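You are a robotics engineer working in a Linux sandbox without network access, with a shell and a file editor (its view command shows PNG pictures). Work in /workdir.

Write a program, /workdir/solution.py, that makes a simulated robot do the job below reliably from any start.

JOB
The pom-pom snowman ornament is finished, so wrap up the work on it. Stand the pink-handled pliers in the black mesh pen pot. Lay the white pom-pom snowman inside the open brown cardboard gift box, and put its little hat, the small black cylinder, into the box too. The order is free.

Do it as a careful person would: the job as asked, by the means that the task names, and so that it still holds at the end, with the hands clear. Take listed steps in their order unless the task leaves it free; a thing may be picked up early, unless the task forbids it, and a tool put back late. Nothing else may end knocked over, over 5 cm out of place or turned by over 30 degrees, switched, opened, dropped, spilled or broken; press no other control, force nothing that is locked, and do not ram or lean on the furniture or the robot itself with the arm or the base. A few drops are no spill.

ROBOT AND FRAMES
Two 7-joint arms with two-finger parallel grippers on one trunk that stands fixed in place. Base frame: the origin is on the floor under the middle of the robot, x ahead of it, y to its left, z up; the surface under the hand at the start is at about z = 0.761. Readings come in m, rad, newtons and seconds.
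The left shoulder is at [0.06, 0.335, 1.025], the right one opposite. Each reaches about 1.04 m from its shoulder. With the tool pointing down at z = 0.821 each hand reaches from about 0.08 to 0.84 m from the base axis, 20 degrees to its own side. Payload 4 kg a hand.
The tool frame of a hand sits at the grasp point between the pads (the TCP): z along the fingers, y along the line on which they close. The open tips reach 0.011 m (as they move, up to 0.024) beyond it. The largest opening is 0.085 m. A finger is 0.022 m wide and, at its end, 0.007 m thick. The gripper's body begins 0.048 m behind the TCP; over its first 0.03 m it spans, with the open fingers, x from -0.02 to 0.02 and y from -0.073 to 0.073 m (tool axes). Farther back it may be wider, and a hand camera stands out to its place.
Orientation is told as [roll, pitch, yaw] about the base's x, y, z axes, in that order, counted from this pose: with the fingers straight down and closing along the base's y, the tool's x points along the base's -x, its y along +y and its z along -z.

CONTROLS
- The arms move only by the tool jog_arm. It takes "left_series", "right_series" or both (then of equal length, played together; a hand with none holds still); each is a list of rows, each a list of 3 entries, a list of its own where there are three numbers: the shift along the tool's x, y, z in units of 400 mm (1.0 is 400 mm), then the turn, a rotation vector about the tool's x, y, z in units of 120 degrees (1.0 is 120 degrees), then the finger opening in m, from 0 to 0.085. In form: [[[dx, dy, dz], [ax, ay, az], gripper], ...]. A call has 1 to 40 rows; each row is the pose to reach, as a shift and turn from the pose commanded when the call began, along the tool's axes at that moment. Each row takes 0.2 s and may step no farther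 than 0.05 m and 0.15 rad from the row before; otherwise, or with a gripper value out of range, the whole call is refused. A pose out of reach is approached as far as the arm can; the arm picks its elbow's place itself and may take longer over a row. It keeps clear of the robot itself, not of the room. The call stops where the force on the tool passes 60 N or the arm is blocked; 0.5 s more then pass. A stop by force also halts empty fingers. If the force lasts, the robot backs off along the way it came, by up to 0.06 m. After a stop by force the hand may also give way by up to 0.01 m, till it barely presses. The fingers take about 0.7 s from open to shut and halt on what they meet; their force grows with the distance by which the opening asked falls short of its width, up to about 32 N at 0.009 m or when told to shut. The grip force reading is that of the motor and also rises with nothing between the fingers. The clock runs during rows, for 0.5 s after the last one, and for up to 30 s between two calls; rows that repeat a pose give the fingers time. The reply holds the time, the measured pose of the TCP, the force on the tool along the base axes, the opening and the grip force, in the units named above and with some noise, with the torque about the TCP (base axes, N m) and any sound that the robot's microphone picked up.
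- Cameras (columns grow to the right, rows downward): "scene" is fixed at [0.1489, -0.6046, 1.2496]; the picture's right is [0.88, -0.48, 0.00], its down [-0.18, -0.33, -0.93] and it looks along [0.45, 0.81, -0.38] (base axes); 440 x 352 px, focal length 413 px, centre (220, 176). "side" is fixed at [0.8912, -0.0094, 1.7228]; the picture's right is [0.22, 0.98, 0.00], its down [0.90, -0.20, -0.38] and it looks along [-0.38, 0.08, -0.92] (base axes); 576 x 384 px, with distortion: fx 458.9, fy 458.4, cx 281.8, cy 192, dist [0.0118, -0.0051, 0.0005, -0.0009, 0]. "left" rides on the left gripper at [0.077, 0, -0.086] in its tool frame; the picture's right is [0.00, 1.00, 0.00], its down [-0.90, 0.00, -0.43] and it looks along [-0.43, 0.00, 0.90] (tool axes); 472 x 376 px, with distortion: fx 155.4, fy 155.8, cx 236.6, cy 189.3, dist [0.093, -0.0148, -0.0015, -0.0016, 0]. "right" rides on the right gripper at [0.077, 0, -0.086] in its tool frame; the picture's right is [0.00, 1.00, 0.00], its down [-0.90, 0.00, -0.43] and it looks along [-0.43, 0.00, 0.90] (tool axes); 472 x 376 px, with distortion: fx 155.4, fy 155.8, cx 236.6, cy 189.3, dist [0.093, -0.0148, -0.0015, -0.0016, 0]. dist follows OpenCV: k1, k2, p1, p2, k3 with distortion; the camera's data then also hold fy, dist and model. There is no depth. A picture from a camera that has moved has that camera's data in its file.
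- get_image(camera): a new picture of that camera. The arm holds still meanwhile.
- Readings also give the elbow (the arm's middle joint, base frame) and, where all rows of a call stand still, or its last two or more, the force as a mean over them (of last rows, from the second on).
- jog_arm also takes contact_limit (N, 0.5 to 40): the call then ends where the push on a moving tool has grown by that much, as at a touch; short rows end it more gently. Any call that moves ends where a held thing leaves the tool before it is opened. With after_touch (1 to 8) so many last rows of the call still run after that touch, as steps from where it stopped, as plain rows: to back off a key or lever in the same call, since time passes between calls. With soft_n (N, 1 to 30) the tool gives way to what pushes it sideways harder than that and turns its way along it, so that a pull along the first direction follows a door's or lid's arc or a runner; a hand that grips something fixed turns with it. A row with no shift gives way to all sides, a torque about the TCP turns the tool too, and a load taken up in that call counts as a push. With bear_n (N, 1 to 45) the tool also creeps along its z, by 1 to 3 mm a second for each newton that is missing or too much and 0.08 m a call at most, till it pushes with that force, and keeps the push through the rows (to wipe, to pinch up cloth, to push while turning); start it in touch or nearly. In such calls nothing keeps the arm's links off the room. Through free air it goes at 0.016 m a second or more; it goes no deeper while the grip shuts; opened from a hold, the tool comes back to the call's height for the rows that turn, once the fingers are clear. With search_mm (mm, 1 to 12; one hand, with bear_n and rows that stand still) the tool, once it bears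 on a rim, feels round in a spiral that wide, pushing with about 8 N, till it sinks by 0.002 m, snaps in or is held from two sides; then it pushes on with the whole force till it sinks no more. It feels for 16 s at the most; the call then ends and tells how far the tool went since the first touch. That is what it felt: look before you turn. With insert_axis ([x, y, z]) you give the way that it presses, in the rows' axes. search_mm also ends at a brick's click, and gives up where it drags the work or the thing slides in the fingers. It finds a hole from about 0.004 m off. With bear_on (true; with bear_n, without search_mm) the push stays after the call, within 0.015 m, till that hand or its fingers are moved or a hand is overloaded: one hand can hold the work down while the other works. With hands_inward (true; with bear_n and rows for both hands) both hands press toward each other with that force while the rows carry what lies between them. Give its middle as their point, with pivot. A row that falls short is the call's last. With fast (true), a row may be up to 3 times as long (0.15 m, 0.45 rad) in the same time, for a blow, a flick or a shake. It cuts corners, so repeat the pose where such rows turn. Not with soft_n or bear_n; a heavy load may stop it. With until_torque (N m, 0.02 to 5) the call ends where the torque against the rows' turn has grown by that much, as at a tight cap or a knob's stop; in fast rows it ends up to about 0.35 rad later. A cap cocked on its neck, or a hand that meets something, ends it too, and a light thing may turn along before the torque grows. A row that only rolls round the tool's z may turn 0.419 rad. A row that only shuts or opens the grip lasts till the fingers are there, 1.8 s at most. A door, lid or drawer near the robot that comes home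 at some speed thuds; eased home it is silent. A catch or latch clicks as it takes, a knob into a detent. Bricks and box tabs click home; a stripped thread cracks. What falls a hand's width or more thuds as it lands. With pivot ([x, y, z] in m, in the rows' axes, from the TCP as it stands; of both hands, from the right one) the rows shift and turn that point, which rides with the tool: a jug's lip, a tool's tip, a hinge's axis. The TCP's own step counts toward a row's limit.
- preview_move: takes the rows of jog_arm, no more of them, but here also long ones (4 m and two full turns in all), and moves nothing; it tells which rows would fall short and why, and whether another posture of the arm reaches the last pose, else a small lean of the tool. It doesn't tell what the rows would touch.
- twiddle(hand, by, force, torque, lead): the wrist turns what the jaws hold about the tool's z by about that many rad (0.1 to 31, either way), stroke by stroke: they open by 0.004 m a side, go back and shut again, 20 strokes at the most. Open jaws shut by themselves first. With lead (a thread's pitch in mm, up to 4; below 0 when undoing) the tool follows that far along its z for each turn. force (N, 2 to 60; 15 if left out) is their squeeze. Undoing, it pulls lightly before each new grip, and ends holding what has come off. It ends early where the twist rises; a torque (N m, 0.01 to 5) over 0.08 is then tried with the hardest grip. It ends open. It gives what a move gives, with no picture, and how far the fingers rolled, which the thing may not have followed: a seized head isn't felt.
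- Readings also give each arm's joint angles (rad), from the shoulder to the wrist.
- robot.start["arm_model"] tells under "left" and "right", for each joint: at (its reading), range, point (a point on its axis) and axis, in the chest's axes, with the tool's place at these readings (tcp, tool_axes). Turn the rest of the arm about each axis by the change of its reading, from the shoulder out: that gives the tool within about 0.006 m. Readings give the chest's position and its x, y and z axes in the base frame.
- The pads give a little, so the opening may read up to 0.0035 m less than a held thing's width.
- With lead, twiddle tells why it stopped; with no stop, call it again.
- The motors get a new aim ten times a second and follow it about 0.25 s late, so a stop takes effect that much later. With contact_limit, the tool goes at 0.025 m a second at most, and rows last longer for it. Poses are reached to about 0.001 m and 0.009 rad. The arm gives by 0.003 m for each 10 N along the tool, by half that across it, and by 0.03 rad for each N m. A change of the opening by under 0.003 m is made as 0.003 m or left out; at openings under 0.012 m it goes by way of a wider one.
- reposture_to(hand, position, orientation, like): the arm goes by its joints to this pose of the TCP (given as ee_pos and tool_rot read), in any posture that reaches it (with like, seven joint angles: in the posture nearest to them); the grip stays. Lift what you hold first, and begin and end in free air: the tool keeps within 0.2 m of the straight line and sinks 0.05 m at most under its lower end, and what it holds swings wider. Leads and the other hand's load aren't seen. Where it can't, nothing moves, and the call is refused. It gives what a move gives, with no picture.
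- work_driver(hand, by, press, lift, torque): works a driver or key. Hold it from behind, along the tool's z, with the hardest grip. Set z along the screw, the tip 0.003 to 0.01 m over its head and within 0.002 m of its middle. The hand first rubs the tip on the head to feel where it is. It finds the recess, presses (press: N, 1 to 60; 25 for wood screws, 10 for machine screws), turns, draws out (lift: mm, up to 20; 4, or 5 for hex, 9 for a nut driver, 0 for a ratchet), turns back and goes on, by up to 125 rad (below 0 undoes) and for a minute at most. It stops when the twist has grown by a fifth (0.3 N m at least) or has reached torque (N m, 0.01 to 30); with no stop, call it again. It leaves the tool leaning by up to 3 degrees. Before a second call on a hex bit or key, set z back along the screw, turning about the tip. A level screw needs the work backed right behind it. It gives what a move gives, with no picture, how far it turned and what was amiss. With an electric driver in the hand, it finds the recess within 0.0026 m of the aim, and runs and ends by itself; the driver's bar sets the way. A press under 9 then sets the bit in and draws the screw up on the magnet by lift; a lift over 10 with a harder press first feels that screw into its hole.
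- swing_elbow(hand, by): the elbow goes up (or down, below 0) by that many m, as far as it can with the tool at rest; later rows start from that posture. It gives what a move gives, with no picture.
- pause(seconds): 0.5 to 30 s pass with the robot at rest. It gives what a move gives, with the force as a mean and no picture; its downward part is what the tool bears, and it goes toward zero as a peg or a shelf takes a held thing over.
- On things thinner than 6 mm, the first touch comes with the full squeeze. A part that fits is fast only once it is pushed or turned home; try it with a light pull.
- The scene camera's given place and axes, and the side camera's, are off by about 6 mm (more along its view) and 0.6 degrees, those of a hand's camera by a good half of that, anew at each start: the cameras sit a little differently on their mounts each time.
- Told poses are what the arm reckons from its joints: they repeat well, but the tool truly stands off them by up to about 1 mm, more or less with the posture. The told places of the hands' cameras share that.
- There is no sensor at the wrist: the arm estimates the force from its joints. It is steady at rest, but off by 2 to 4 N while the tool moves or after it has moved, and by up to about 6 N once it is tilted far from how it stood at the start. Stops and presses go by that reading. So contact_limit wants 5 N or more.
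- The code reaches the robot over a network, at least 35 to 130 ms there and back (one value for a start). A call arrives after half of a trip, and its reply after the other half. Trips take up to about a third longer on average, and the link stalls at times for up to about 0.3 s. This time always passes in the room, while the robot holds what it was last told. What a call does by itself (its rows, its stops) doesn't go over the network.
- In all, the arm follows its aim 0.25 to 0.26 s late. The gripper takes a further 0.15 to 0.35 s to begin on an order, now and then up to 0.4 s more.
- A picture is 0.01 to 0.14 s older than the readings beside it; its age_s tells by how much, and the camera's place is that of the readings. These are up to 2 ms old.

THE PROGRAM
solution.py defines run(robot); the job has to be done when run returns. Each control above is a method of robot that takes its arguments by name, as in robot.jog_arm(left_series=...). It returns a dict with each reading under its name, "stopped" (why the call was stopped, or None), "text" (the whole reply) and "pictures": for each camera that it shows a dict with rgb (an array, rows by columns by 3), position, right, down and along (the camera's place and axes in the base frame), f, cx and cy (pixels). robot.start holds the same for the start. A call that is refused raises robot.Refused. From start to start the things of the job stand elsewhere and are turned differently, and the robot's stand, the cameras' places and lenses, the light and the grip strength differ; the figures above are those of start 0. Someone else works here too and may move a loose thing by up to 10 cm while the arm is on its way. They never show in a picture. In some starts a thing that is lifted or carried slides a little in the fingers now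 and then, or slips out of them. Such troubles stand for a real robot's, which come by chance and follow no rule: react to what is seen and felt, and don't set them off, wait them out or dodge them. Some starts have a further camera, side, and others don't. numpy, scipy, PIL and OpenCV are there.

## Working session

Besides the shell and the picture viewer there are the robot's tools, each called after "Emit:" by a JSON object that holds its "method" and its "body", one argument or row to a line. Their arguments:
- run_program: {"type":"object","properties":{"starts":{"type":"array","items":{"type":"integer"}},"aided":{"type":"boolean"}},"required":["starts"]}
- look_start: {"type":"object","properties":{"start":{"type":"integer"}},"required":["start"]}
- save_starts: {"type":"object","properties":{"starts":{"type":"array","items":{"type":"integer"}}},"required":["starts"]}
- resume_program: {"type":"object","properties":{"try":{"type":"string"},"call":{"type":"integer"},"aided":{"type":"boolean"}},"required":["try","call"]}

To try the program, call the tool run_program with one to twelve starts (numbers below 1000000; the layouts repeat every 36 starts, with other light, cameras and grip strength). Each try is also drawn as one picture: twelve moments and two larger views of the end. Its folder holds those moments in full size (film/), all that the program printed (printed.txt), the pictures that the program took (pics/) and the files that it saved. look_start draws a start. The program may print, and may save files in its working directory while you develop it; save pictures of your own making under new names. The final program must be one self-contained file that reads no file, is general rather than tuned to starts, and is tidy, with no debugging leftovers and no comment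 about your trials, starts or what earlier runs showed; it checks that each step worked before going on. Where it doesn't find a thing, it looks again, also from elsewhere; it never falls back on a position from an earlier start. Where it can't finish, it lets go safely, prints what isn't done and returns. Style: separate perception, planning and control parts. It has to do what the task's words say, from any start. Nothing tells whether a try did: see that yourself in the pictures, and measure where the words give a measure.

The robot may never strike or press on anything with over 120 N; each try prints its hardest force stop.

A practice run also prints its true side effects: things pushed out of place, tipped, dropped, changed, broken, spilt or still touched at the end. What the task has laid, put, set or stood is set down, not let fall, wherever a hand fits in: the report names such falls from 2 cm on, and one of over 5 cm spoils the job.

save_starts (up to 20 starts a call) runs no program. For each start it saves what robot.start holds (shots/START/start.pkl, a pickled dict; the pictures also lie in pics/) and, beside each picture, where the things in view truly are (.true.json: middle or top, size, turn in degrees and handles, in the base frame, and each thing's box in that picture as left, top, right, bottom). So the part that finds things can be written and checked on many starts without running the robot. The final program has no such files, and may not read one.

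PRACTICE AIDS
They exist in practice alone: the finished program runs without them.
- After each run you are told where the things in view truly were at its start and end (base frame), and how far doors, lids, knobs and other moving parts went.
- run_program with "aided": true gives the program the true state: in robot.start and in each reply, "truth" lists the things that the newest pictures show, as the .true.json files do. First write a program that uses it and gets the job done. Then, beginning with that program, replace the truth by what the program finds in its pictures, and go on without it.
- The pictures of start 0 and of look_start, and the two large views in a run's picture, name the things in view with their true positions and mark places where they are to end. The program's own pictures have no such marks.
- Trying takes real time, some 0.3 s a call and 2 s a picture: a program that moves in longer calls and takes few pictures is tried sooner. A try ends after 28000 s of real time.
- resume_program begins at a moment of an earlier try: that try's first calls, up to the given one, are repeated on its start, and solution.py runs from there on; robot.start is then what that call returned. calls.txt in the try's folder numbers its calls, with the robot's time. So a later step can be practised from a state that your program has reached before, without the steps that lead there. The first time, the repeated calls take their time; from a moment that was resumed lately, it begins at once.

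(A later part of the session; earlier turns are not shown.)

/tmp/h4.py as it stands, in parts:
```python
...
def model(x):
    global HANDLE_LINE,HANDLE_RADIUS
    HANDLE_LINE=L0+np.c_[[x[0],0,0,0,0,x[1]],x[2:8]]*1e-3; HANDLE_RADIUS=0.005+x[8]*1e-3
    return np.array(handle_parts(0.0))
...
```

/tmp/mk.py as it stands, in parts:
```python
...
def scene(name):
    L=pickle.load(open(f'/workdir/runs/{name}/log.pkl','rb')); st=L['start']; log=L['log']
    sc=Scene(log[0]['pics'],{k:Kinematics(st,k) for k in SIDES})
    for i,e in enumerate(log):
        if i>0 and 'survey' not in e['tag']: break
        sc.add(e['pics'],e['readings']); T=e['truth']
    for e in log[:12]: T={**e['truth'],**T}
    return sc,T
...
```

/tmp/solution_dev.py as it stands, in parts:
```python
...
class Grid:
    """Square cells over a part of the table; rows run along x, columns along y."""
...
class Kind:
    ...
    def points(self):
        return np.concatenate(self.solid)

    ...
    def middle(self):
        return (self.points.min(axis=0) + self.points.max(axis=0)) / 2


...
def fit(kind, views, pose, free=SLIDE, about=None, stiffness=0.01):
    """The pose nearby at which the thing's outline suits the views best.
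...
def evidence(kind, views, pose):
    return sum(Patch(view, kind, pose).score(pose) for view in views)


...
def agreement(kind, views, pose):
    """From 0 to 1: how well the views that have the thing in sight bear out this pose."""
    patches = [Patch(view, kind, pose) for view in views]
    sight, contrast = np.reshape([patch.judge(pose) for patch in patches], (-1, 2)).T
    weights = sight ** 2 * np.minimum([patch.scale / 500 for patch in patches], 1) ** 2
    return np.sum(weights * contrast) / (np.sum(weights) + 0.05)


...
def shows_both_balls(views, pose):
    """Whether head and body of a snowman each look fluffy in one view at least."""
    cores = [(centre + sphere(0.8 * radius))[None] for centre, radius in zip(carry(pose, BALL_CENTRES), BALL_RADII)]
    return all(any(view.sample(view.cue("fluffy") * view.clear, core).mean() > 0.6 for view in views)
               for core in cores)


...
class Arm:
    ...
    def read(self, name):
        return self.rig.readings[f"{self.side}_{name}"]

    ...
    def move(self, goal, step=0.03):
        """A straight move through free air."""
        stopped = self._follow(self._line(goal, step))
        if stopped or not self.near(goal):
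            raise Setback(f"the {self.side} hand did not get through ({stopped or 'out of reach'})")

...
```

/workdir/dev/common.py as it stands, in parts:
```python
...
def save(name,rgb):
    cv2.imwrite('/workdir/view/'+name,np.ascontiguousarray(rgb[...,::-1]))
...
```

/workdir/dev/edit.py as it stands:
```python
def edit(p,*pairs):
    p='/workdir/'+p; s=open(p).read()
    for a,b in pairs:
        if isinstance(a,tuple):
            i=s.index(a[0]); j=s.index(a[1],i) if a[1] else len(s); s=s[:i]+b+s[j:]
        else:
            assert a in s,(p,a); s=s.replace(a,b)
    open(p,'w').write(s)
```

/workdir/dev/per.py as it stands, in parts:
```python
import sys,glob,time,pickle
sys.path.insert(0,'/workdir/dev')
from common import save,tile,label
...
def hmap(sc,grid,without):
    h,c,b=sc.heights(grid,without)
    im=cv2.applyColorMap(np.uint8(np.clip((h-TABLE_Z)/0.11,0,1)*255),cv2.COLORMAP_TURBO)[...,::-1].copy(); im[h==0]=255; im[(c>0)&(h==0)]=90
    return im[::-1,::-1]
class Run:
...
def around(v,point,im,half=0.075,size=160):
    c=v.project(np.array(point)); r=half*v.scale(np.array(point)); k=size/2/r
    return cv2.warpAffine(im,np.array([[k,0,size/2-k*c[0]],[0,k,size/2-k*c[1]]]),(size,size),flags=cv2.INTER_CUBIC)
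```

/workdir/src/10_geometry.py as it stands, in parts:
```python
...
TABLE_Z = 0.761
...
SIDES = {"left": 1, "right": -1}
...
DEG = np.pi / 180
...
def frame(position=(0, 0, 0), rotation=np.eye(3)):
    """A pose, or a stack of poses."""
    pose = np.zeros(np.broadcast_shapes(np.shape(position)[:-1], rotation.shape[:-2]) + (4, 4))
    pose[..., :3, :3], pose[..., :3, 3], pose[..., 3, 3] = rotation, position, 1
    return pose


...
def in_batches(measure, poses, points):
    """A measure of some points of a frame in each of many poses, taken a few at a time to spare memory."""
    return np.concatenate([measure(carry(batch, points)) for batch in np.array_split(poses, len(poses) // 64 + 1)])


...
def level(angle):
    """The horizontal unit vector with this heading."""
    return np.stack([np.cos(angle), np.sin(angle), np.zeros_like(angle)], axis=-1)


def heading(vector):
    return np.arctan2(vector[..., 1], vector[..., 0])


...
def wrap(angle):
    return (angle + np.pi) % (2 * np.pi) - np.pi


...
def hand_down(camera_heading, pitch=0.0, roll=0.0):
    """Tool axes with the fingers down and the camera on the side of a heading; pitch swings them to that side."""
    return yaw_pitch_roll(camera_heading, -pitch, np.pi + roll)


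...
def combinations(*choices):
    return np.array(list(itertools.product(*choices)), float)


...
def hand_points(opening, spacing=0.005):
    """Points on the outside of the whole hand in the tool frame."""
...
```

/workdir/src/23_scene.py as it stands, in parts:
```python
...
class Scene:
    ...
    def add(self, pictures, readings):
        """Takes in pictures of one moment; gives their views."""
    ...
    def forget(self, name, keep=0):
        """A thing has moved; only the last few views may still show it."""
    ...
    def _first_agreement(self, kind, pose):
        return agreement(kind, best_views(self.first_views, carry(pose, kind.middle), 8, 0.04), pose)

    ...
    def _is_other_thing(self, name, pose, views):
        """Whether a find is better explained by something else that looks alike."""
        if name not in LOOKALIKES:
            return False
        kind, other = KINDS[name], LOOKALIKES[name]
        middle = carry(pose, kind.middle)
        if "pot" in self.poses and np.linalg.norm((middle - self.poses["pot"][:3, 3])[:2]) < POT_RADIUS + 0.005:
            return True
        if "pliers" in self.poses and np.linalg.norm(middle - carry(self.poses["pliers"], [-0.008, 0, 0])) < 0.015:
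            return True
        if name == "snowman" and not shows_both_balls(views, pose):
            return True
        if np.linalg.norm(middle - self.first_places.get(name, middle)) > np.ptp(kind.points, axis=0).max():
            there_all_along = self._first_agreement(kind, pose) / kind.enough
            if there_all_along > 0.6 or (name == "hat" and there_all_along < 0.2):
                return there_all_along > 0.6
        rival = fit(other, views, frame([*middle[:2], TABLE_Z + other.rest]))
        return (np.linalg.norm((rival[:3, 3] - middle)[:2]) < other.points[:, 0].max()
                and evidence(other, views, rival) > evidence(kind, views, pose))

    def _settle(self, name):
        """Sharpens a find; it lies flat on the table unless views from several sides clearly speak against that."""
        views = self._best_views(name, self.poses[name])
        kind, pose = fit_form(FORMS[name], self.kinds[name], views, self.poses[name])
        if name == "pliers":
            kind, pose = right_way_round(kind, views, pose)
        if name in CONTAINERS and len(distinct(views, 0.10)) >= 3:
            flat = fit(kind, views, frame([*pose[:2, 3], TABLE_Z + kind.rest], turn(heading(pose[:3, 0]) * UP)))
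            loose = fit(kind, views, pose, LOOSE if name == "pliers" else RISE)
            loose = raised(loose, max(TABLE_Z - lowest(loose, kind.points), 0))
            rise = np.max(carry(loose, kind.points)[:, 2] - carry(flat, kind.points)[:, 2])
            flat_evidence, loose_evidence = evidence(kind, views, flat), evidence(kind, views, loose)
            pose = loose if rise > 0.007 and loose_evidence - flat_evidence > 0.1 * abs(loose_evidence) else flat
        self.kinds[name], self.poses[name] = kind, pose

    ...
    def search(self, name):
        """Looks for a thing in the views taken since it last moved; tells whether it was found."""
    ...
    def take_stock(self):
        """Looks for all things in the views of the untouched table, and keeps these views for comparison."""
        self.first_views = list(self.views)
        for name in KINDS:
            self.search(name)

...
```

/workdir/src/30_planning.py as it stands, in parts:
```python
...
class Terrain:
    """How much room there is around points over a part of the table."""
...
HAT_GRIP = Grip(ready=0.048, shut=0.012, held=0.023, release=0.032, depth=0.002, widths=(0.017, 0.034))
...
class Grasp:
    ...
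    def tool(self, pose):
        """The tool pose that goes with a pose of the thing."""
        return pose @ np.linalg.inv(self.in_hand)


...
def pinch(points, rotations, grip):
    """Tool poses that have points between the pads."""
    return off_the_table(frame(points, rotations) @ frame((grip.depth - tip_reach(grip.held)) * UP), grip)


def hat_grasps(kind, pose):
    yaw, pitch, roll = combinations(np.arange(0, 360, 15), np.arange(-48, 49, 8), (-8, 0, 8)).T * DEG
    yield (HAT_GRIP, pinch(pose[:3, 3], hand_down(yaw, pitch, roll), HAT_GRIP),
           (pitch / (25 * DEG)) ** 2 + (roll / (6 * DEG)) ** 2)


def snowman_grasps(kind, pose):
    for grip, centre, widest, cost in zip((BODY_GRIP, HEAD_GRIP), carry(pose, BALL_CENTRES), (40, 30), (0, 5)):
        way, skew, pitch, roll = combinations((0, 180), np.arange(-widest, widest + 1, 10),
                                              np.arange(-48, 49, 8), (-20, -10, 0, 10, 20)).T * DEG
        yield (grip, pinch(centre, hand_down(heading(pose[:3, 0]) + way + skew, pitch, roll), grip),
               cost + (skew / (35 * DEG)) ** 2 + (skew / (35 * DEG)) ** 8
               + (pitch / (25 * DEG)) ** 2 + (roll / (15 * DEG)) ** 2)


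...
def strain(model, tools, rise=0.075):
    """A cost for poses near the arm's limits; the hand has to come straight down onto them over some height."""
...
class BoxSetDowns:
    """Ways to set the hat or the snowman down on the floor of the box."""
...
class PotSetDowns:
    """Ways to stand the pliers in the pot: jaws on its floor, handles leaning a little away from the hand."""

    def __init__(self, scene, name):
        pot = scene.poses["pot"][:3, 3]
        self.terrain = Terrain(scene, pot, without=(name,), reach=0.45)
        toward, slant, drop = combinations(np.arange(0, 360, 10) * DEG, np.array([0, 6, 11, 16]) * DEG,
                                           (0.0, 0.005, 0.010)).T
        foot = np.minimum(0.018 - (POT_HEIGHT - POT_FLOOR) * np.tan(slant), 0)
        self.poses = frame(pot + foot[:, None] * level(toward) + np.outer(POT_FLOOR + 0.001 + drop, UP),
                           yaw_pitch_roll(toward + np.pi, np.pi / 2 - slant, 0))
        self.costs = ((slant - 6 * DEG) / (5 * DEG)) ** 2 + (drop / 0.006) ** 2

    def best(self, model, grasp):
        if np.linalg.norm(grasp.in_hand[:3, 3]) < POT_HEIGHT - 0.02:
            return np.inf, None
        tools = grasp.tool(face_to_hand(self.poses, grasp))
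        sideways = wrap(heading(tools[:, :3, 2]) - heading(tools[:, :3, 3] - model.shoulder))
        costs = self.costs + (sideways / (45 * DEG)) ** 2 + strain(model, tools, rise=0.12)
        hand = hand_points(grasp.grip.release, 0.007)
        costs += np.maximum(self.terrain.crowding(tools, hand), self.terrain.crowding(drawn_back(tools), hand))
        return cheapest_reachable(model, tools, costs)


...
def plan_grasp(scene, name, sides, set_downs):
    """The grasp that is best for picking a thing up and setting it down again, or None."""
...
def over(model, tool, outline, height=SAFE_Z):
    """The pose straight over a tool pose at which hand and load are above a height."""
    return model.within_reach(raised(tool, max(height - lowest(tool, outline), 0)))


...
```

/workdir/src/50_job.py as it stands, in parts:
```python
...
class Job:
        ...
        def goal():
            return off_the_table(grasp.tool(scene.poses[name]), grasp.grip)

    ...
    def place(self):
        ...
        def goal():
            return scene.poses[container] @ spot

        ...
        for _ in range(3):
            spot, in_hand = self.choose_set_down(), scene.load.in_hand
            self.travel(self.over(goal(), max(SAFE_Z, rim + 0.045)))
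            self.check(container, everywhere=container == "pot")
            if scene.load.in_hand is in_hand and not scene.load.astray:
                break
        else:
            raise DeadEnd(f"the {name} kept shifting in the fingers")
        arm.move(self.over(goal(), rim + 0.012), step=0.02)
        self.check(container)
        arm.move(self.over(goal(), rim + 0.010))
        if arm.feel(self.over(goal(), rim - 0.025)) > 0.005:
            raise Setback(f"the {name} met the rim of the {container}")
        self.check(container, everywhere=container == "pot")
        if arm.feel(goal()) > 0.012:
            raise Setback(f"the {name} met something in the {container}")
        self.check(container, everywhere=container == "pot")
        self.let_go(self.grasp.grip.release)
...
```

```bash
cd /workdir && cat > /tmp/e.py <<'E'
import sys; sys.path.insert(0,'/workdir/dev')
from edit import edit
edit('src/23_scene.py',
(('''        if name == "snowman" and not shows_both_balls(views, pose):
''','''    def _settle(self, name):'''),
'''        merit = agreement(kind, views, pose)
        has_moved = np.linalg.norm(middle - self.first_places.get(name, middle)) > np.ptp(kind.points, axis=0).max()
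        if has_moved and self._first_agreement(kind, pose) > 0.55 * merit:
            return True     # it has been there all along
        rival = fit(other, views, frame([*middle[:2], TABLE_Z + other.rest]))
        outdone = (np.linalg.norm((rival[:3, 3] - middle)[:2]) < other.points[:, 0].max()
                   and evidence(other, views, rival) > evidence(kind, views, pose))
        if name == "snowman":
            return outdone or not shows_both_balls(views, pose)
        return outdone and not has_moved and agreement(other, views, rival) > merit - 0.12  # shade widens a hat

'''))
edit('src/30_planning.py',
(('''def hat_grasps(kind, pose):''','''def snowman_grasps'''),
'''def hat_grasps(kind, pose):
    """From any side; beside a wall the pads may have to stand off its middle."""
    yaw, pitch, roll = combinations(np.arange(0, 360, 15), np.arange(-48, 49, 8), (-8, 0, 8)).T * DEG
    rotations, costs = hand_down(yaw, pitch, roll), (pitch / (25 * DEG)) ** 2 + (roll / (6 * DEG)) ** 2
    for offset in (0.0, -0.006, 0.006):
        yield (HAT_GRIP, pinch(pose[:3, 3] + offset * level(yaw), rotations, HAT_GRIP), costs + (offset / 0.002) ** 2)


'''),
('''    """Ways to stand the pliers in the pot: jaws on its floor, handles leaning a little away from the hand."""

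''','''    """Ways to stand the pliers in the pot: jaws on its floor, handles leaning a little away from the hand."""

    REACH = 1.0     # farther out, the shoulder hardly bears a level hand

'''),
('''        self.terrain = Terrain(scene, pot, without=(name,), reach=0.45)
''','''        self.terrain = Terrain(scene, pot, without=(name,), reach=0.45)
        nearest = min(np.linalg.norm((pot - model.shoulder)[:2]) for model in scene.models.values())
        self.reach = max(self.REACH, nearest + 0.01)
'''),
('''        sideways = wrap(heading(tools[:, :3, 2]) - heading(tools[:, :3, 3] - model.shoulder))
        costs = self.costs + (sideways / (45 * DEG)) ** 2 + strain(model, tools, rise=0.12)
''','''        outward = tools[:, :3, 3] - model.shoulder
        sideways = wrap(heading(tools[:, :3, 2]) - heading(outward))
        costs = self.costs + (sideways / (45 * DEG)) ** 2 + strain(model, tools, rise=0.12)
        costs[np.linalg.norm(outward[:, :2], axis=1) > self.reach] = np.inf
'''),
)
edit('src/50_job.py',
('''        arm.move(self.over(goal(), rim + 0.012), step=0.02)
''','''        arm.move(self.over(goal(), rim + 0.012), step=0.008)
'''))
E
python /tmp/e.py && ./build.sh dev && sed -n '/^def hand_down/,/^class Kinematics/p' src/10_geometry.py | head -90; cat > /tmp/a.py <<'E'
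exec(open('/workdir/dev/per.py').read())
r=Run('030_start193',3); sc=r.sc; sc.take_stock(); sc.forget('hat'); print(sc.first_places)
sc.last_places['hat']=np.array([.496,.466,.916]); 
for i in range(8,12):
    sc.add(r.log[i]['pics'],r.log[i]['readings'])
    if i==8: sc.since['hat']=len(sc.views)-3
    sc.poses.pop('hat',None); ok=sc.search('hat'); print(i,ok,ok and sc.poses['hat'][:3,3]*1e3, sc.poses['box'][:3,3]*1e3)
    if ok:
        t=time.time(); g=plan_grasp(sc,'hat',SIDES,BoxSetDowns(sc,'hat')); print(g and (g.side,g.tool(sc.poses['hat'])[:3,2:]*1e3),time.time()-t)
pose=sc.poses['hat']; T=Terrain(sc,pose[:3,3],without=('hat',))
for grip,tools,costs in hat_grasps(None,pose):
    sw=np.concatenate([hand_points(o,0.007) for o in np.linspace(grip.ready,grip.held,3)])
    room=in_batches(T.room,tools,sw); k=np.argsort(-room)[:4]
    print(room[k]*1e3,tools[k,:3,2]*100,strain(sc.models['left'],tools[k]))
save('a.png',cv2.resize(hmap(sc,Grid.around(pose[:3,3],0.12,0.002),('hat',)),None,fx=4,fy=4,interpolation=0))
E
python /tmp/a.py
```

```text
2003 solution.py
def hand_down(camera_heading, pitch=0.0, roll=0.0):
    """Tool axes with the fingers down and the camera on the side of a heading; pitch swings them to that side."""
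    return yaw_pitch_roll(camera_heading, -pitch, np.pi + roll)


def gap_between(a, b):
    """Distance and angle between two poses."""
    return (np.linalg.norm(a[:3, 3] - b[:3, 3]),
            np.linalg.norm(turn_vector(a[:3, :3].T @ b[:3, :3])))


def combinations(*choices):
    return np.array(list(itertools.product(*choices)), float)


def cuboid(xs, ys, zs):
    return combinations(xs, ys, zs)


def circle(radius, z=0.0, count=24):
    angles = np.linspace(0, 2 * np.pi, count, endpoint=False)
    return np.c_[radius * np.cos(angles), radius * np.sin(angles), np.full(count, z)]


def cylinder(radius, bottom, top, count=24):
    return np.r_[circle(radius, bottom, count), circle(radius, top, count)]


def sphere(radius, count=120):
    z = np.linspace(-1, 1, count)
    angles = np.arange(count) * np.pi * (3 - np.sqrt(5))
    return radius * np.c_[np.sqrt(1 - z * z) * np.cos(angles), np.sqrt(1 - z * z) * np.sin(angles), z]


def tip_reach(opening):
    """How far the fingertips stand beyond the TCP; they move on an arc."""
    return np.sqrt(0.0575 ** 2 - (opening / 2 - 0.0055) ** 2) - 0.033


def finger_sections(opening):
    """The links of one finger and half of the palm: (half width in x, outline in tool y, z)."""
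    pad = np.array([opening / 2, tip_reach(opening)])
    elbow, crank = pad + [0.026, -0.051], np.array([0.062, pad[1] - 0.098])
    knuckle, root = pad + [0.008, -0.044], np.array([0.013, -0.077])
    across = np.array([0.006, 0.0])
    return [
        (0.011, pad + [[0, 0], [0.008, 0], [0.0145, -0.012], [0.0145, -0.040], [0, -0.040]]),
        (0.0135, pad + [[0, -0.040], [0.0145, -0.039], [0.027, -0.043], [0.032, -0.051], [0, -0.051]]),
        (0.0135, np.array([elbow - across, elbow + across, crank + across, crank - across])),
        (0.0195, np.array([knuckle + [0, 0.005], knuckle + across, root + across, root - across,
                           knuckle - across])),
        (0.020, np.array([[0, -0.048], [0.024, -0.048], [0.042, -0.080], [0, -0.080]])),
    ]


def gripper_parts(opening):
    """Convex parts of fingers and palm in the tool frame."""
    return [np.array([[x, side * y, z] for x in (-half, half) for y, z in outline])
            for side in (1, -1) for half, outline in finger_sections(opening)]


WRIST_PARTS = [cylinder(0.043, -0.140, -0.080, 12), cylinder(0.047, -0.350, -0.140, 12),
               cuboid((0.035, 0.105), (-0.025, 0.025), (-0.125, -0.075))]


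@functools.cache
def hand_points(opening, spacing=0.005):
    """Points on the outside of the whole hand in the tool frame."""
    points = []
    for half, outline in finger_sections(opening):
        for a, b in zip(outline, np.roll(outline, -1, axis=0)):
            count = int(np.ceil(np.linalg.norm(b - a) / spacing))
            for y, z in np.linspace(a, b, count, endpoint=False):
                points.append(cuboid((-half, 0, half), (-y, y), (z,)))
    points += [circle(0.040 if z > -0.14 else 0.047, z, 12) for z in np.arange(-0.09, -0.36, -0.03)]
    points.append(cuboid(np.linspace(0.06, 0.105, 4), (-0.025, 0, 0.025), (-0.125, -0.075)))
    return np.concatenate(points)


class Kinematics:
{'hat': array([0.5, 0.5, 0.8])}
8 False False [605.6 465.6 761. ]
9 True [532.  456.1 772. ] [605.6 465.6 761. ]
('left', array([[ 273. ,  519.9],
       [-139.2,  459.2],
       [-951.9,  793.1]])) 1.6717901229858398
10 True [532.6 455.3 772. ] [605.6 465.6 761. ]
('left', array([[ 273. ,  520.6],
       [-139.2,  458.4],
       [-951.9,  793.1]])) 1.6246585845947266
11 True [532.9 454.9 772. ] [605.6 465.6 761. ]
('left', array([[ 273. ,  520.9],
       [-139.2,  457.9],
       [-951.9,  793.1]])) 1.7197113037109375
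[-3. -3. -3. -3.] [[ 73.6 -13.9 -66.3]
 [ 74.3  -0.  -66.9]
 [-17.    9.7 -98.1]
 [-13.9   0.  -99. ]] [5.6 inf 0.  0. ]
[5. 5. 3. 3.] [[ 74.3  -0.  -66.9]
 [ 73.6 -13.9 -66.3]
 [ 74.7  -5.6 -66.3]
 [ 73.6  13.9 -66.3]] [inf 5.7 inf inf]
[5. 5. 3. 3.] [[ 74.3   0.  -66.9]
 [ 73.6 -13.9 -66.3]
 [ 27.3 -13.9 -95.2]
 [ 53.    0.  -84.8]] [inf inf 0.3 inf]
```

Emit:
{"method": "run_program", "body": {
  "starts": [193,198,212,213,214,215,216,217,218,219,220,234],
  "aided": true
}}

```text
start 193: the program ran to its end; ended at 177 s after 123 calls; force stops 0; side effects: none; picture: runs/032_start193/film.png
truly, at the start (base frame, m): cutting pliers middle [0.399, 0.563, 0.766], turned 127.0 degrees; pen pot middle [0.668, 0.77, 0.81], turned -87.0 degrees; pom-pom snowman middle [0.535, 0.372, 0.784]; gift box top [0.607, 0.467, 0.765], turned -4.0 degrees; toy hat crown middle [0.464, 0.458, 0.772], turned 93.0 degrees; gift box middle [0.607, 0.467, 0.796], turned -4.0 degrees; pliers handle middle [0.415, 0.578, 0.766], turned to -0.0 degrees (shut 0.0, open 38.0); glue gun middle [0.556, 0.292, 0.81], turned 48.0 degrees; pipe cleaner middle [0.526, 0.6, 0.763]; checked ribbon middle [0.407, 0.697, 0.766], its own corners [[0.398, 0.723, 0.763], [0.375, 0.645, 0.761], [0.376, 0.645, 0.77], [0.398, 0.723, 0.772]], 36% lying open; ribbon spool middle [0.414, 0.7, 0.767], turned -24.0 degrees; pipe cleaner middle [0.479, 0.705, 0.763]
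truly, at the end (base frame, m): cutting pliers middle [0.688, 0.773, 0.842], turned -155.0 degrees; pen pot middle [0.668, 0.77, 0.81], turned -87.0 degrees; pom-pom snowman middle [0.616, 0.462, 0.789]; gift box top [0.607, 0.467, 0.765], turned -4.0 degrees; toy hat crown middle [0.595, 0.494, 0.776], turned 8.0 degrees; gift box middle [0.607, 0.467, 0.796], turned -4.0 degrees; pliers handle middle [0.676, 0.791, 0.842], turned to -0.0 degrees (shut 0.0, open 38.0); pipe cleaner middle [0.479, 0.705, 0.763]; pipe cleaner middle [0.527, 0.6, 0.763]; grey second winding arch middle [0.464, 0.787, 0.769], turned to 0.0 degrees (shut 0.0, open 120.0); pom-pom maker middle [0.469, 0.8, 0.771], turned -15.0 degrees; grey first winding arch middle [0.474, 0.812, 0.769], turned to -0.0 degrees (shut 0.0, open 120.0); brown first winding arch middle [0.508, 0.85, 0.769], turned to 0.0 degrees (shut 0.0, open 120.0); pom-pom maker middle [0.492, 0.847, 0.771], turned -70.0 degrees; ribbon spool middle [0.414, 0.7, 0.767], turned -24.0 degrees; brown second winding arch middle [0.476, 0.843, 0.769], turned to -0.0 degrees (shut 0.0, open 120.0)
truly, parts that move: pliers handle turns from 0 (shut) to 38 (open) degrees: -0 at the start, -0 to -0 on the way, -0 at the end; grey second winding arch turns from 0 (shut) to 120 (open) degrees: 0 at the start, 0 to 0 on the way, 0 at the end; grey first winding arch turns from 0 (shut) to 120 (open) degrees: -0 at the start, -0 to -0 on the way, -0 at the end; wire stand turns from 0 (shut) to 100 (open) degrees: -0 at the start, -0 to -0 on the way, -0 at the end; glue gun trigger turns from 0 (shut) to 16 (open) degrees: -0 at the start, -0 to -0 on the way, -0 at the end; heat switch slides from 0 (shut) to 5 (open) mm: -0 at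 the start, -0 to -0 on the way, -0 at the end; brown first winding arch turns from 0 (shut) to 120 (open) degrees: 0 at the start, 0 to 0 on the way, 0 at the end; brown second winding arch turns from 0 (shut) to 120 (open) degrees: -0 at the start, -0 to -0 on the way, -0 at the end
Setback with the pliers: the left hand did not get through (stopped in row 5 (left hand): the held thing left the tool; the commanded pose is now the measured one).
Done: the hat into the box.
Done: the snowman into the box.
Done: the pliers into the pot.
t 176 looks 41 cpu 52 mem 238

start 198: the program ran to its end; ended at 211 s after 152 calls; force stops 0; side effects: none; picture: runs/032_start198/film.png
truly, at the start (base frame, m): cutting pliers middle [0.775, 0.247, 0.766], turned -140.0 degrees; pen pot middle [0.998, -0.049, 0.81], turned 96.0 degrees; pom-pom snowman middle [0.642, -0.186, 0.784]; gift box top [0.732, -0.147, 0.766], turned 154.0 degrees; toy hat crown middle [0.53, -0.079, 0.772], turned -112.0 degrees; gift box middle [0.732, -0.147, 0.797], turned 154.0 degrees; glue gun middle [0.6, -0.258, 0.81], turned 3.0 degrees; glue gun trigger middle [0.585, -0.259, 0.791], turned to -0.0 degrees (shut 0.0, open 16.0); drip tile middle [0.678, -0.265, 0.763], turned -87.0 degrees
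truly, at the end (base frame, m): cutting pliers middle [0.992, -0.065, 0.842], turned 68.0 degrees; pen pot middle [0.998, -0.049, 0.81], turned 96.0 degrees; pom-pom snowman middle [0.745, -0.155, 0.797]; gift box top [0.733, -0.146, 0.766], turned 154.0 degrees; toy hat crown middle [0.756, -0.128, 0.777], turned 134.0 degrees; gift box middle [0.733, -0.147, 0.797], turned 154.0 degrees; pliers handle middle [1.005, -0.032, 0.839], turned to 15.2 degrees (shut 0.0, open 38.0); pipe cleaner middle [0.797, -0.018, 0.763]; pipe cleaner middle [0.837, 0.089, 0.763]; grey second winding arch middle [0.884, 0.158, 0.769], turned to 0.0 degrees (shut 0.0, open 120.0); pom-pom maker middle [0.897, 0.163, 0.771], turned -60.0 degrees; yarn end middle [0.892, -0.188, 0.776]; ribbon spool middle [0.788, 0.131, 0.767], turned -69.0 degrees; grey first winding arch middle [0.909, 0.168, 0.769], turned to -0.0 degrees (shut 0.0, open 120.0); checked ribbon middle [0.78, 0.134, 0.766], its own corners [[0.793, 0.159, 0.763], [0.721, 0.12, 0.761], [0.722, 0.12, 0.77], [0.793, 0.159, 0.772]], 36% lying open; brown first winding arch middle [0.96, 0.171, 0.769], turned to 0.0 degrees (shut 0.0, open 120.0)
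truly, parts that move: glue gun trigger turns from 0 (shut) to 16 (open) degrees: -0 at the start, -0 to -0 on the way, -0 at the end; pliers handle turns from 0 (shut) to 38 (open) degrees: 0 at the start, 0 to 15.2 on the way, 15.2 at the end; grey second winding arch turns from 0 (shut) to 120 (open) degrees: 0 at the start, 0 to 0 on the way, 0 at the end; heat switch slides from 0 (shut) to 5 (open) mm: -0 at the start, -0 to -0 on the way, -0 at the end; wire stand turns from 0 (shut) to 100 (open) degrees: -0 at the start, -0 to -0 on the way, -0 at the end; grey first winding arch turns from 0 (shut) to 120 (open) degrees: -0 at the start, -0 to -0 on the way, -0 at the end; brown second winding arch turns from 0 (shut) to 120 (open) degrees: -0 at the start, -0 to -0 on the way, -0 at the end; clothes peg leg turns from 0 (shut) to 13 (open) degrees: -0 at the start, -0 to -0 on the way, -0 at the end
Setback with the hat: the cameras show the hat out of place.
Setback with the pliers: no way was found to put the pliers into the pot.
Done: the hat into the box.
Done: the snowman into the box.
Done: the pliers into the pot.
t 210 looks 50 cpu 59 mem 251

start 212: the program ran to its end; ended at 185 s after 123 calls; force stops 0; side effects: none; picture: runs/032_start212/film.png
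truly, at the start (base frame, m): cutting pliers middle [0.579, 0.056, 0.766], turned -35.0 degrees; pen pot middle [0.908, -0.15, 0.81], turned -33.0 degrees; pom-pom snowman middle [0.536, -0.221, 0.784]; gift box top [0.658, -0.177, 0.765], turned -45.0 degrees; toy hat crown middle [0.324, -0.214, 0.772], turned -103.0 degrees; gift box middle [0.658, -0.177, 0.796], turned -45.0 degrees; glue gun middle [0.494, -0.293, 0.81], turned 3.0 degrees; glue gun trigger middle [0.479, -0.294, 0.791], turned to -0.0 degrees (shut 0.0, open 16.0); pliers handle middle [0.567, 0.037, 0.766], turned to 0.0 degrees (shut 0.0, open 38.0); drip tile middle [0.572, -0.301, 0.763], turned -87.0 degrees; checked ribbon middle [0.674, 0.099, 0.766], its own corners [[0.687, 0.123, 0.763], [0.615, 0.085, 0.761], [0.616, 0.085, 0.77], [0.687, 0.123, 0.772]], 36% lying open; ribbon spool middle [0.682, 0.096, 0.767], turned -69.0 degrees; pipe cleaner middle [0.691, -0.053, 0.763]; pipe cleaner middle [0.731, 0.054, 0.763]
truly, at the end (base frame, m): cutting pliers middle [0.902, -0.16, 0.834], turned 0.0 degrees; pen pot middle [0.908, -0.15, 0.81], turned -33.0 degrees; pom-pom snowman middle [0.663, -0.169, 0.789]; gift box top [0.658, -0.177, 0.765], turned -45.0 degrees; gift box middle [0.658, -0.177, 0.796], turned -45.0 degrees; pliers handle middle [0.902, -0.138, 0.833], turned to -0.0 degrees (shut 0.0, open 38.0); yarn end middle [0.786, -0.223, 0.776]; yarn ball middle [0.808, -0.283, 0.806], turned -115.0 degrees; pipe cleaner middle [0.691, -0.053, 0.763]; pipe cleaner middle [0.731, 0.054, 0.763]; drip tile middle [0.572, -0.301, 0.763], turned -87.0 degrees; grey second winding arch middle [0.778, 0.123, 0.769], turned to 0.0 degrees (shut 0.0, open 120.0); ribbon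 spool middle [0.682, 0.096, 0.767], turned -69.0 degrees; pom-pom maker middle [0.791, 0.128, 0.771], turned -60.0 degrees; checked ribbon middle [0.674, 0.099, 0.766], its own corners [[0.687, 0.123, 0.763], [0.615, 0.085, 0.761], [0.616, 0.085, 0.77], [0.687, 0.123, 0.772]], 36% lying open; grey first winding arch middle [0.803, 0.133, 0.769], turned to -0.0 degrees (shut 0.0, open 120.0)
truly, parts that move: glue gun trigger turns from 0 (shut) to 16 (open) degrees: -0 at the start, -0 to -0 on the way, -0 at the end; pliers handle turns from 0 (shut) to 38 (open) degrees: 0 at the start, 0 to 0 on the way, -0 at the end; grey second winding arch turns from 0 (shut) to 120 (open) degrees: 0 at the start, 0 to 0 on the way, 0 at the end; grey first winding arch turns from 0 (shut) to 120 (open) degrees: -0 at the start, -0 to -0 on the way, -0 at the end; brown second winding arch turns from 0 (shut) to 120 (open) degrees: -0 at the start, -0 to -0 on the way, -0 at the end; wire stand turns from 0 (shut) to 100 (open) degrees: -0 at the start, -0 to -0 on the way, -0 at the end; heat switch slides from 0 (shut) to 5 (open) mm: -0 at the start, -0 to -0 on the way, -0 at the end; brown first winding arch turns from 0 (shut) to 120 (open) degrees: 0 at the start, 0 to 0 on the way, 0 at the end
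Setback with the hat: the cameras show the hat out of place.
Done: the hat into the box.
Done: the snowman into the box.
Done: the pliers into the pot.
t 184 looks 42 cpu 56 mem 234

start 213: the program ran to its end; ended at 165 s after 114 calls; force stops 0; side effects: none; picture: runs/032_start213/film.png
truly, at the start (base frame, m): cutting pliers middle [0.852, -0.051, 0.769], turned 42.0 degrees; pen pot middle [0.993, -0.129, 0.81], turned -11.0 degrees; pom-pom snowman middle [0.606, -0.221, 0.784]; gift box top [0.728, -0.177, 0.765], turned -45.0 degrees; toy hat crown middle [0.509, -0.218, 0.772], turned 179.0 degrees; gift box middle [0.728, -0.177, 0.796], turned -45.0 degrees; glue gun middle [0.564, -0.293, 0.81], turned 3.0 degrees; glue gun trigger middle [0.55, -0.294, 0.791], turned to -0.0 degrees (shut 0.0, open 16.0); checked ribbon middle [0.745, 0.099, 0.766], its own corners [[0.757, 0.123, 0.763], [0.686, 0.085, 0.761], [0.686, 0.085, 0.77], [0.757, 0.123, 0.772]], 36% lying open; ribbon spool middle [0.753, 0.096, 0.767], turned -69.0 degrees
truly, at the end (base frame, m): cutting pliers middle [1.008, -0.141, 0.842], turned 164.0 degrees; pen pot middle [0.993, -0.129, 0.81], turned -11.0 degrees; pom-pom snowman middle [0.735, -0.184, 0.789]; gift box top [0.728, -0.177, 0.765], turned -45.0 degrees; toy hat crown middle [0.762, -0.177, 0.776], turned 149.0 degrees; gift box middle [0.728, -0.177, 0.796], turned -45.0 degrees; pliers handle middle [1.012, -0.12, 0.841], turned to 0.6 degrees (shut 0.0, open 38.0); yarn end middle [0.857, -0.223, 0.776]; yarn ball middle [0.878, -0.283, 0.806], turned -115.0 degrees; pipe cleaner middle [0.761, -0.053, 0.763]; pipe cleaner middle [0.802, 0.054, 0.763]; grey second winding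 arch middle [0.849, 0.123, 0.769], turned to 0.0 degrees (shut 0.0, open 120.0); pom-pom maker middle [0.862, 0.128, 0.771], turned -60.0 degrees; grey first winding arch middle [0.874, 0.133, 0.769], turned to -0.0 degrees (shut 0.0, open 120.0); brown first winding arch middle [0.925, 0.136, 0.769], turned to 0.0 degrees (shut 0.0, open 120.0); ribbon spool middle [0.753, 0.096, 0.767], turned -69.0 degrees
truly, parts that move: glue gun trigger turns from 0 (shut) to 16 (open) degrees: -0 at the start, -0 to -0 on the way, -0 at the end; grey second winding arch turns from 0 (shut) to 120 (open) degrees: 0 at the start, 0 to 0 on the way, 0 at the end; grey first winding arch turns from 0 (shut) to 120 (open) degrees: -0 at the start, -0 to -0 on the way, -0 at the end; pliers handle turns from 0 (shut) to 38 (open) degrees: 0 at the start, 0 to 0.6 on the way, 0.6 at the end; heat switch slides from 0 (shut) to 5 (open) mm: -0 at the start, -0 to -0 on the way, -0 at the end; wire stand turns from 0 (shut) to 100 (open) degrees: -0 at the start, -0 to -0 on the way, -0 at the end; brown first winding arch turns from 0 (shut) to 120 (open) degrees: 0 at the start, 0 to 0 on the way, 0 at the end
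Done: the hat into the box.
Done: the snowman into the box.
Done: the pliers into the pot.
t 165 looks 38 cpu 49 mem 228

start 214: the program ran to its end; ended at 363 s after 222 calls; force stops 0; side effects: none; picture: runs/032_start214/film.png
truly, at the start (base frame, m): cutting pliers middle [0.776, 0.227, 0.766], turned -176.0 degrees; pen pot middle [0.776, 0.143, 0.81], turned 2.0 degrees; pom-pom snowman middle [0.685, -0.178, 0.784]; gift box top [0.727, -0.08, 0.765], turned 175.0 degrees; toy hat crown middle [0.517, -0.162, 0.772], turned 61.0 degrees; gift box middle [0.727, -0.08, 0.796], turned 175.0 degrees; glue gun middle [0.706, -0.258, 0.81], turned 48.0 degrees; glue gun trigger middle [0.696, -0.269, 0.791], turned to -0.0 degrees (shut 0.0, open 16.0); hot glue stick middle [0.489, 0.642, 0.767], turned -89.0 degrees; hot glue stick middle [0.502, 0.645, 0.767], turned -91.0 degrees; hot glue stick middle [0.514, 0.649, 0.767], turned -90.0 degrees
truly, at the end (base frame, m): cutting pliers middle [0.797, 0.148, 0.842], turned 159.0 degrees; pen pot middle [0.776, 0.143, 0.81], turned 2.0 degrees; pom-pom snowman middle [0.728, -0.083, 0.789]; gift box top [0.727, -0.08, 0.765], turned 175.0 degrees; toy hat crown middle [0.743, -0.057, 0.776], turned -35.0 degrees; gift box middle [0.727, -0.08, 0.796], turned 175.0 degrees; pliers handle middle [0.791, 0.127, 0.84], turned to 0.0 degrees (shut 0.0, open 38.0); pipe cleaner middle [0.629, 0.155, 0.763]; grey second winding arch middle [0.613, 0.237, 0.769], turned to 0.0 degrees (shut 0.0, open 120.0); pom-pom maker middle [0.619, 0.25, 0.771], turned -15.0 degrees; grey first winding arch middle [0.624, 0.262, 0.769], turned to -0.0 degrees (shut 0.0, open 120.0);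 ribbon spool middle [0.564, 0.15, 0.767], turned -24.0 degrees; pipe cleaner middle [0.676, 0.05, 0.763]; checked ribbon middle [0.557, 0.147, 0.766], its own corners [[0.548, 0.173, 0.763], [0.525, 0.095, 0.761], [0.526, 0.095, 0.77], [0.548, 0.173, 0.772]], 36% lying open; pom-pom maker middle [0.642, 0.297, 0.771], turned -70.0 degrees; brown first winding arch middle [0.658, 0.3, 0.769], turned to 0.0 degrees (shut 0.0, open 120.0)
truly, parts that move: glue gun trigger turns from 0 (shut) to 16 (open) degrees: -0 at the start, -0 to -0 on the way, -0 at the end; clothes peg leg turns from 0 (shut) to 13 (open) degrees: -0 at the start, -0 to -0 on the way, -0 at the end; clothes peg leg turns from 0 (shut) to 13 (open) degrees: -0 at the start, -0 to -0 on the way, -0 at the end; brown second winding arch turns from 0 (shut) to 120 (open) degrees: -0 at the start, -0 to -0 on the way, -0 at the end; grey first winding arch turns from 0 (shut) to 120 (open) degrees: -0 at the start, -0 to -0 on the way, -0 at the end; brown first winding arch turns from 0 (shut) to 120 (open) degrees: 0 at the start, 0 to 0 on the way, 0 at the end; grey second winding arch turns from 0 (shut) to 120 (open) degrees: 0 at the start, 0 to 0 on the way, 0 at the end; wire stand turns from 0 (shut) to 100 (open) degrees: -0 at the start, -0 to -0 on the way, -0 at the end
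Setback with the pliers: the left hand did not get through (stopped in row 7 (left hand): the held thing left the tool; the commanded pose is now the measured one).
Setback with the pliers: they lay badly and had to be drawn clear first.
Setback with the pliers: they lay badly and had to be drawn clear first.
Setback with the pliers: the left hand did not get through (out of reach).
Setback with the pliers: they lay badly and had to be drawn clear first.
Setback with the pliers: the left hand did not get through (out of reach).
Setback with the pliers: they lay badly and had to be drawn clear first.
Setback with the pliers: the left hand did not get through (out of reach).
Setback with the pliers: they lay badly and had to be drawn clear first.
Setback with the pliers: the left hand did not get through (out of reach).
Setback with the pliers: they lay badly and had to be drawn clear first.
Setback with the pliers: the left hand did not get through (out of reach).
Setback with the pliers: they lay badly and had to be drawn clear first.
Setback with the pliers: the left hand did not get through (out of reach).
Setback with the pliers: it lay badly and had to be moved first.
Done: the hat into the box.
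Done: the snowman into the box.
Done: the pliers into the pot.
t 363 looks 63 cpu 101 mem 331

start 215: the program ran to its end; ended at 164 s after 108 calls; force stops 0; side effects: none; picture: runs/032_start215/film.png
truly, at the start (base frame, m): cutting pliers middle [0.385, 0.55, 0.768], turned -122.0 degrees; pen pot middle [0.656, 0.779, 0.81], turned -162.0 degrees; pom-pom snowman middle [0.485, 0.372, 0.784]; gift box top [0.557, 0.491, 0.765], turned -162.0 degrees; toy hat crown middle [0.356, 0.32, 0.772], turned 122.0 degrees; gift box middle [0.557, 0.491, 0.796], turned -162.0 degrees; pipe cleaner middle [0.476, 0.601, 0.763]; pliers handle middle [0.366, 0.56, 0.768], turned to 0.1 degrees (shut 0.0, open 38.0); pipe cleaner middle [0.429, 0.705, 0.763]; ribbon spool middle [0.364, 0.7, 0.767], turned -24.0 degrees; checked ribbon middle [0.357, 0.697, 0.766], its own corners [[0.348, 0.723, 0.763], [0.325, 0.645, 0.761], [0.326, 0.645, 0.77], [0.348, 0.723, 0.772]], 36% lying open; glue gun middle [0.506, 0.292, 0.81], turned 48.0 degrees; glue gun trigger middle [0.497, 0.281, 0.791], turned to -0.0 degrees (shut 0.0, open 16.0); grey second winding arch middle [0.413, 0.787, 0.769], turned to 0.0 degrees (shut 0.0, open 120.0); pom-pom maker middle [0.419, 0.8, 0.771], turned -15.0 degrees; yarn end middle [0.663, 0.548, 0.776]
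truly, at the end (base frame, m): cutting pliers middle [0.655, 0.767, 0.834], turned 31.0 degrees; pen pot middle [0.656, 0.779, 0.81], turned -162.0 degrees; pom-pom snowman middle [0.562, 0.492, 0.789]; toy hat crown middle [0.527, 0.504, 0.776], turned -12.0 degrees; gift box middle [0.557, 0.491, 0.796], turned -162.0 degrees; pliers handle middle [0.644, 0.785, 0.833], turned to 0.0 degrees (shut 0.0, open 38.0); pipe cleaner middle [0.429, 0.705, 0.763]; pipe cleaner middle [0.476, 0.602, 0.763]; pom-pom maker middle [0.419, 0.8, 0.771], turned -15.0 degrees; grey second winding arch middle [0.413, 0.787, 0.769], turned to 0.0 degrees (shut 0.0, open 120.0); yarn end middle [0.663, 0.548, 0.776]; brown first winding arch middle [0.458, 0.85, 0.769], turned to 0.0 degrees (shut 0.0, open 120.0); grey first winding arch middle [0.424, 0.812, 0.769], turned to -0.0 degrees (shut 0.0, open 120.0); pom-pom maker middle [0.442, 0.847, 0.771], turned -70.0 degrees; brown second winding arch middle [0.426, 0.843, 0.769], turned to -0.0 degrees (shut 0.0, open 120.0); ribbon spool middle [0.364, 0.7, 0.767], turned -24.0 degrees
truly, parts that move: pliers handle turns from 0 (shut) to 38 (open) degrees: 0.1 at the start, -0 to 0.2 on the way, 0 at the end; glue gun trigger turns from 0 (shut) to 16 (open) degrees: -0 at the start, -0 to -0 on the way, -0 at the end; grey second winding arch turns from 0 (shut) to 120 (open) degrees: 0 at the start, 0 to 0 on the way, 0 at the end; grey first winding arch turns from 0 (shut) to 120 (open) degrees: -0 at the start, -0 to -0 on the way, -0 at the end; wire stand turns from 0 (shut) to 100 (open) degrees: -0 at the start, -0 to -0 on the way, -0 at the end; heat switch slides from 0 (shut) to 5 (open) mm: -0 at the start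, -0 to -0 on the way, -0 at the end; brown second winding arch turns from 0 (shut) to 120 (open) degrees: -0 at the start, -0 to -0 on the way, -0 at the end; brown first winding arch turns from 0 (shut) to 120 (open) degrees: 0 at the start, 0 to 0 on the way, 0 at the end
Done: the hat into the box.
Done: the snowman into the box.
Done: the pliers into the pot.
t 164 looks 36 cpu 49 mem 230

start 216: the program ran to its end; ended at 160 s after 115 calls; force stops 0; side effects: none; picture: runs/032_start216/film.png
truly, at the start (base frame, m): cutting pliers middle [0.525, 0.028, 0.766], turned -154.0 degrees; pen pot middle [0.819, 0.206, 0.81], turned 174.0 degrees; pom-pom snowman middle [0.635, -0.128, 0.784]; gift box top [0.69, -0.01, 0.765], turned 0.0 degrees; toy hat crown middle [0.489, -0.158, 0.772], turned -150.0 degrees; gift box middle [0.69, -0.01, 0.796], turned 0.0 degrees; checked ribbon middle [0.507, 0.197, 0.766], its own corners [[0.498, 0.223, 0.763], [0.475, 0.145, 0.761], [0.476, 0.145, 0.77], [0.498, 0.223, 0.772]], 36% lying open; ribbon spool middle [0.514, 0.2, 0.767], turned -24.0 degrees; pliers handle middle [0.515, 0.046, 0.766], turned to -0.0 degrees (shut 0.0, open 38.0); pipe cleaner middle [0.579, 0.205, 0.763]; grey second winding arch middle [0.563, 0.287, 0.769], turned to 0.0 degrees (shut 0.0, open 120.0); pom-pom maker middle [0.569, 0.3, 0.771], turned -15.0 degrees; pipe cleaner middle [0.626, 0.1, 0.763]; grey first winding arch middle [0.574, 0.312, 0.769], turned to -0.0 degrees (shut 0.0, open 120.0); brown second winding arch middle [0.576, 0.343, 0.769], turned to -0.0 degrees (shut 0.0, open 120.0); pom-pom maker middle [0.592, 0.347, 0.771], turned -70.0 degrees
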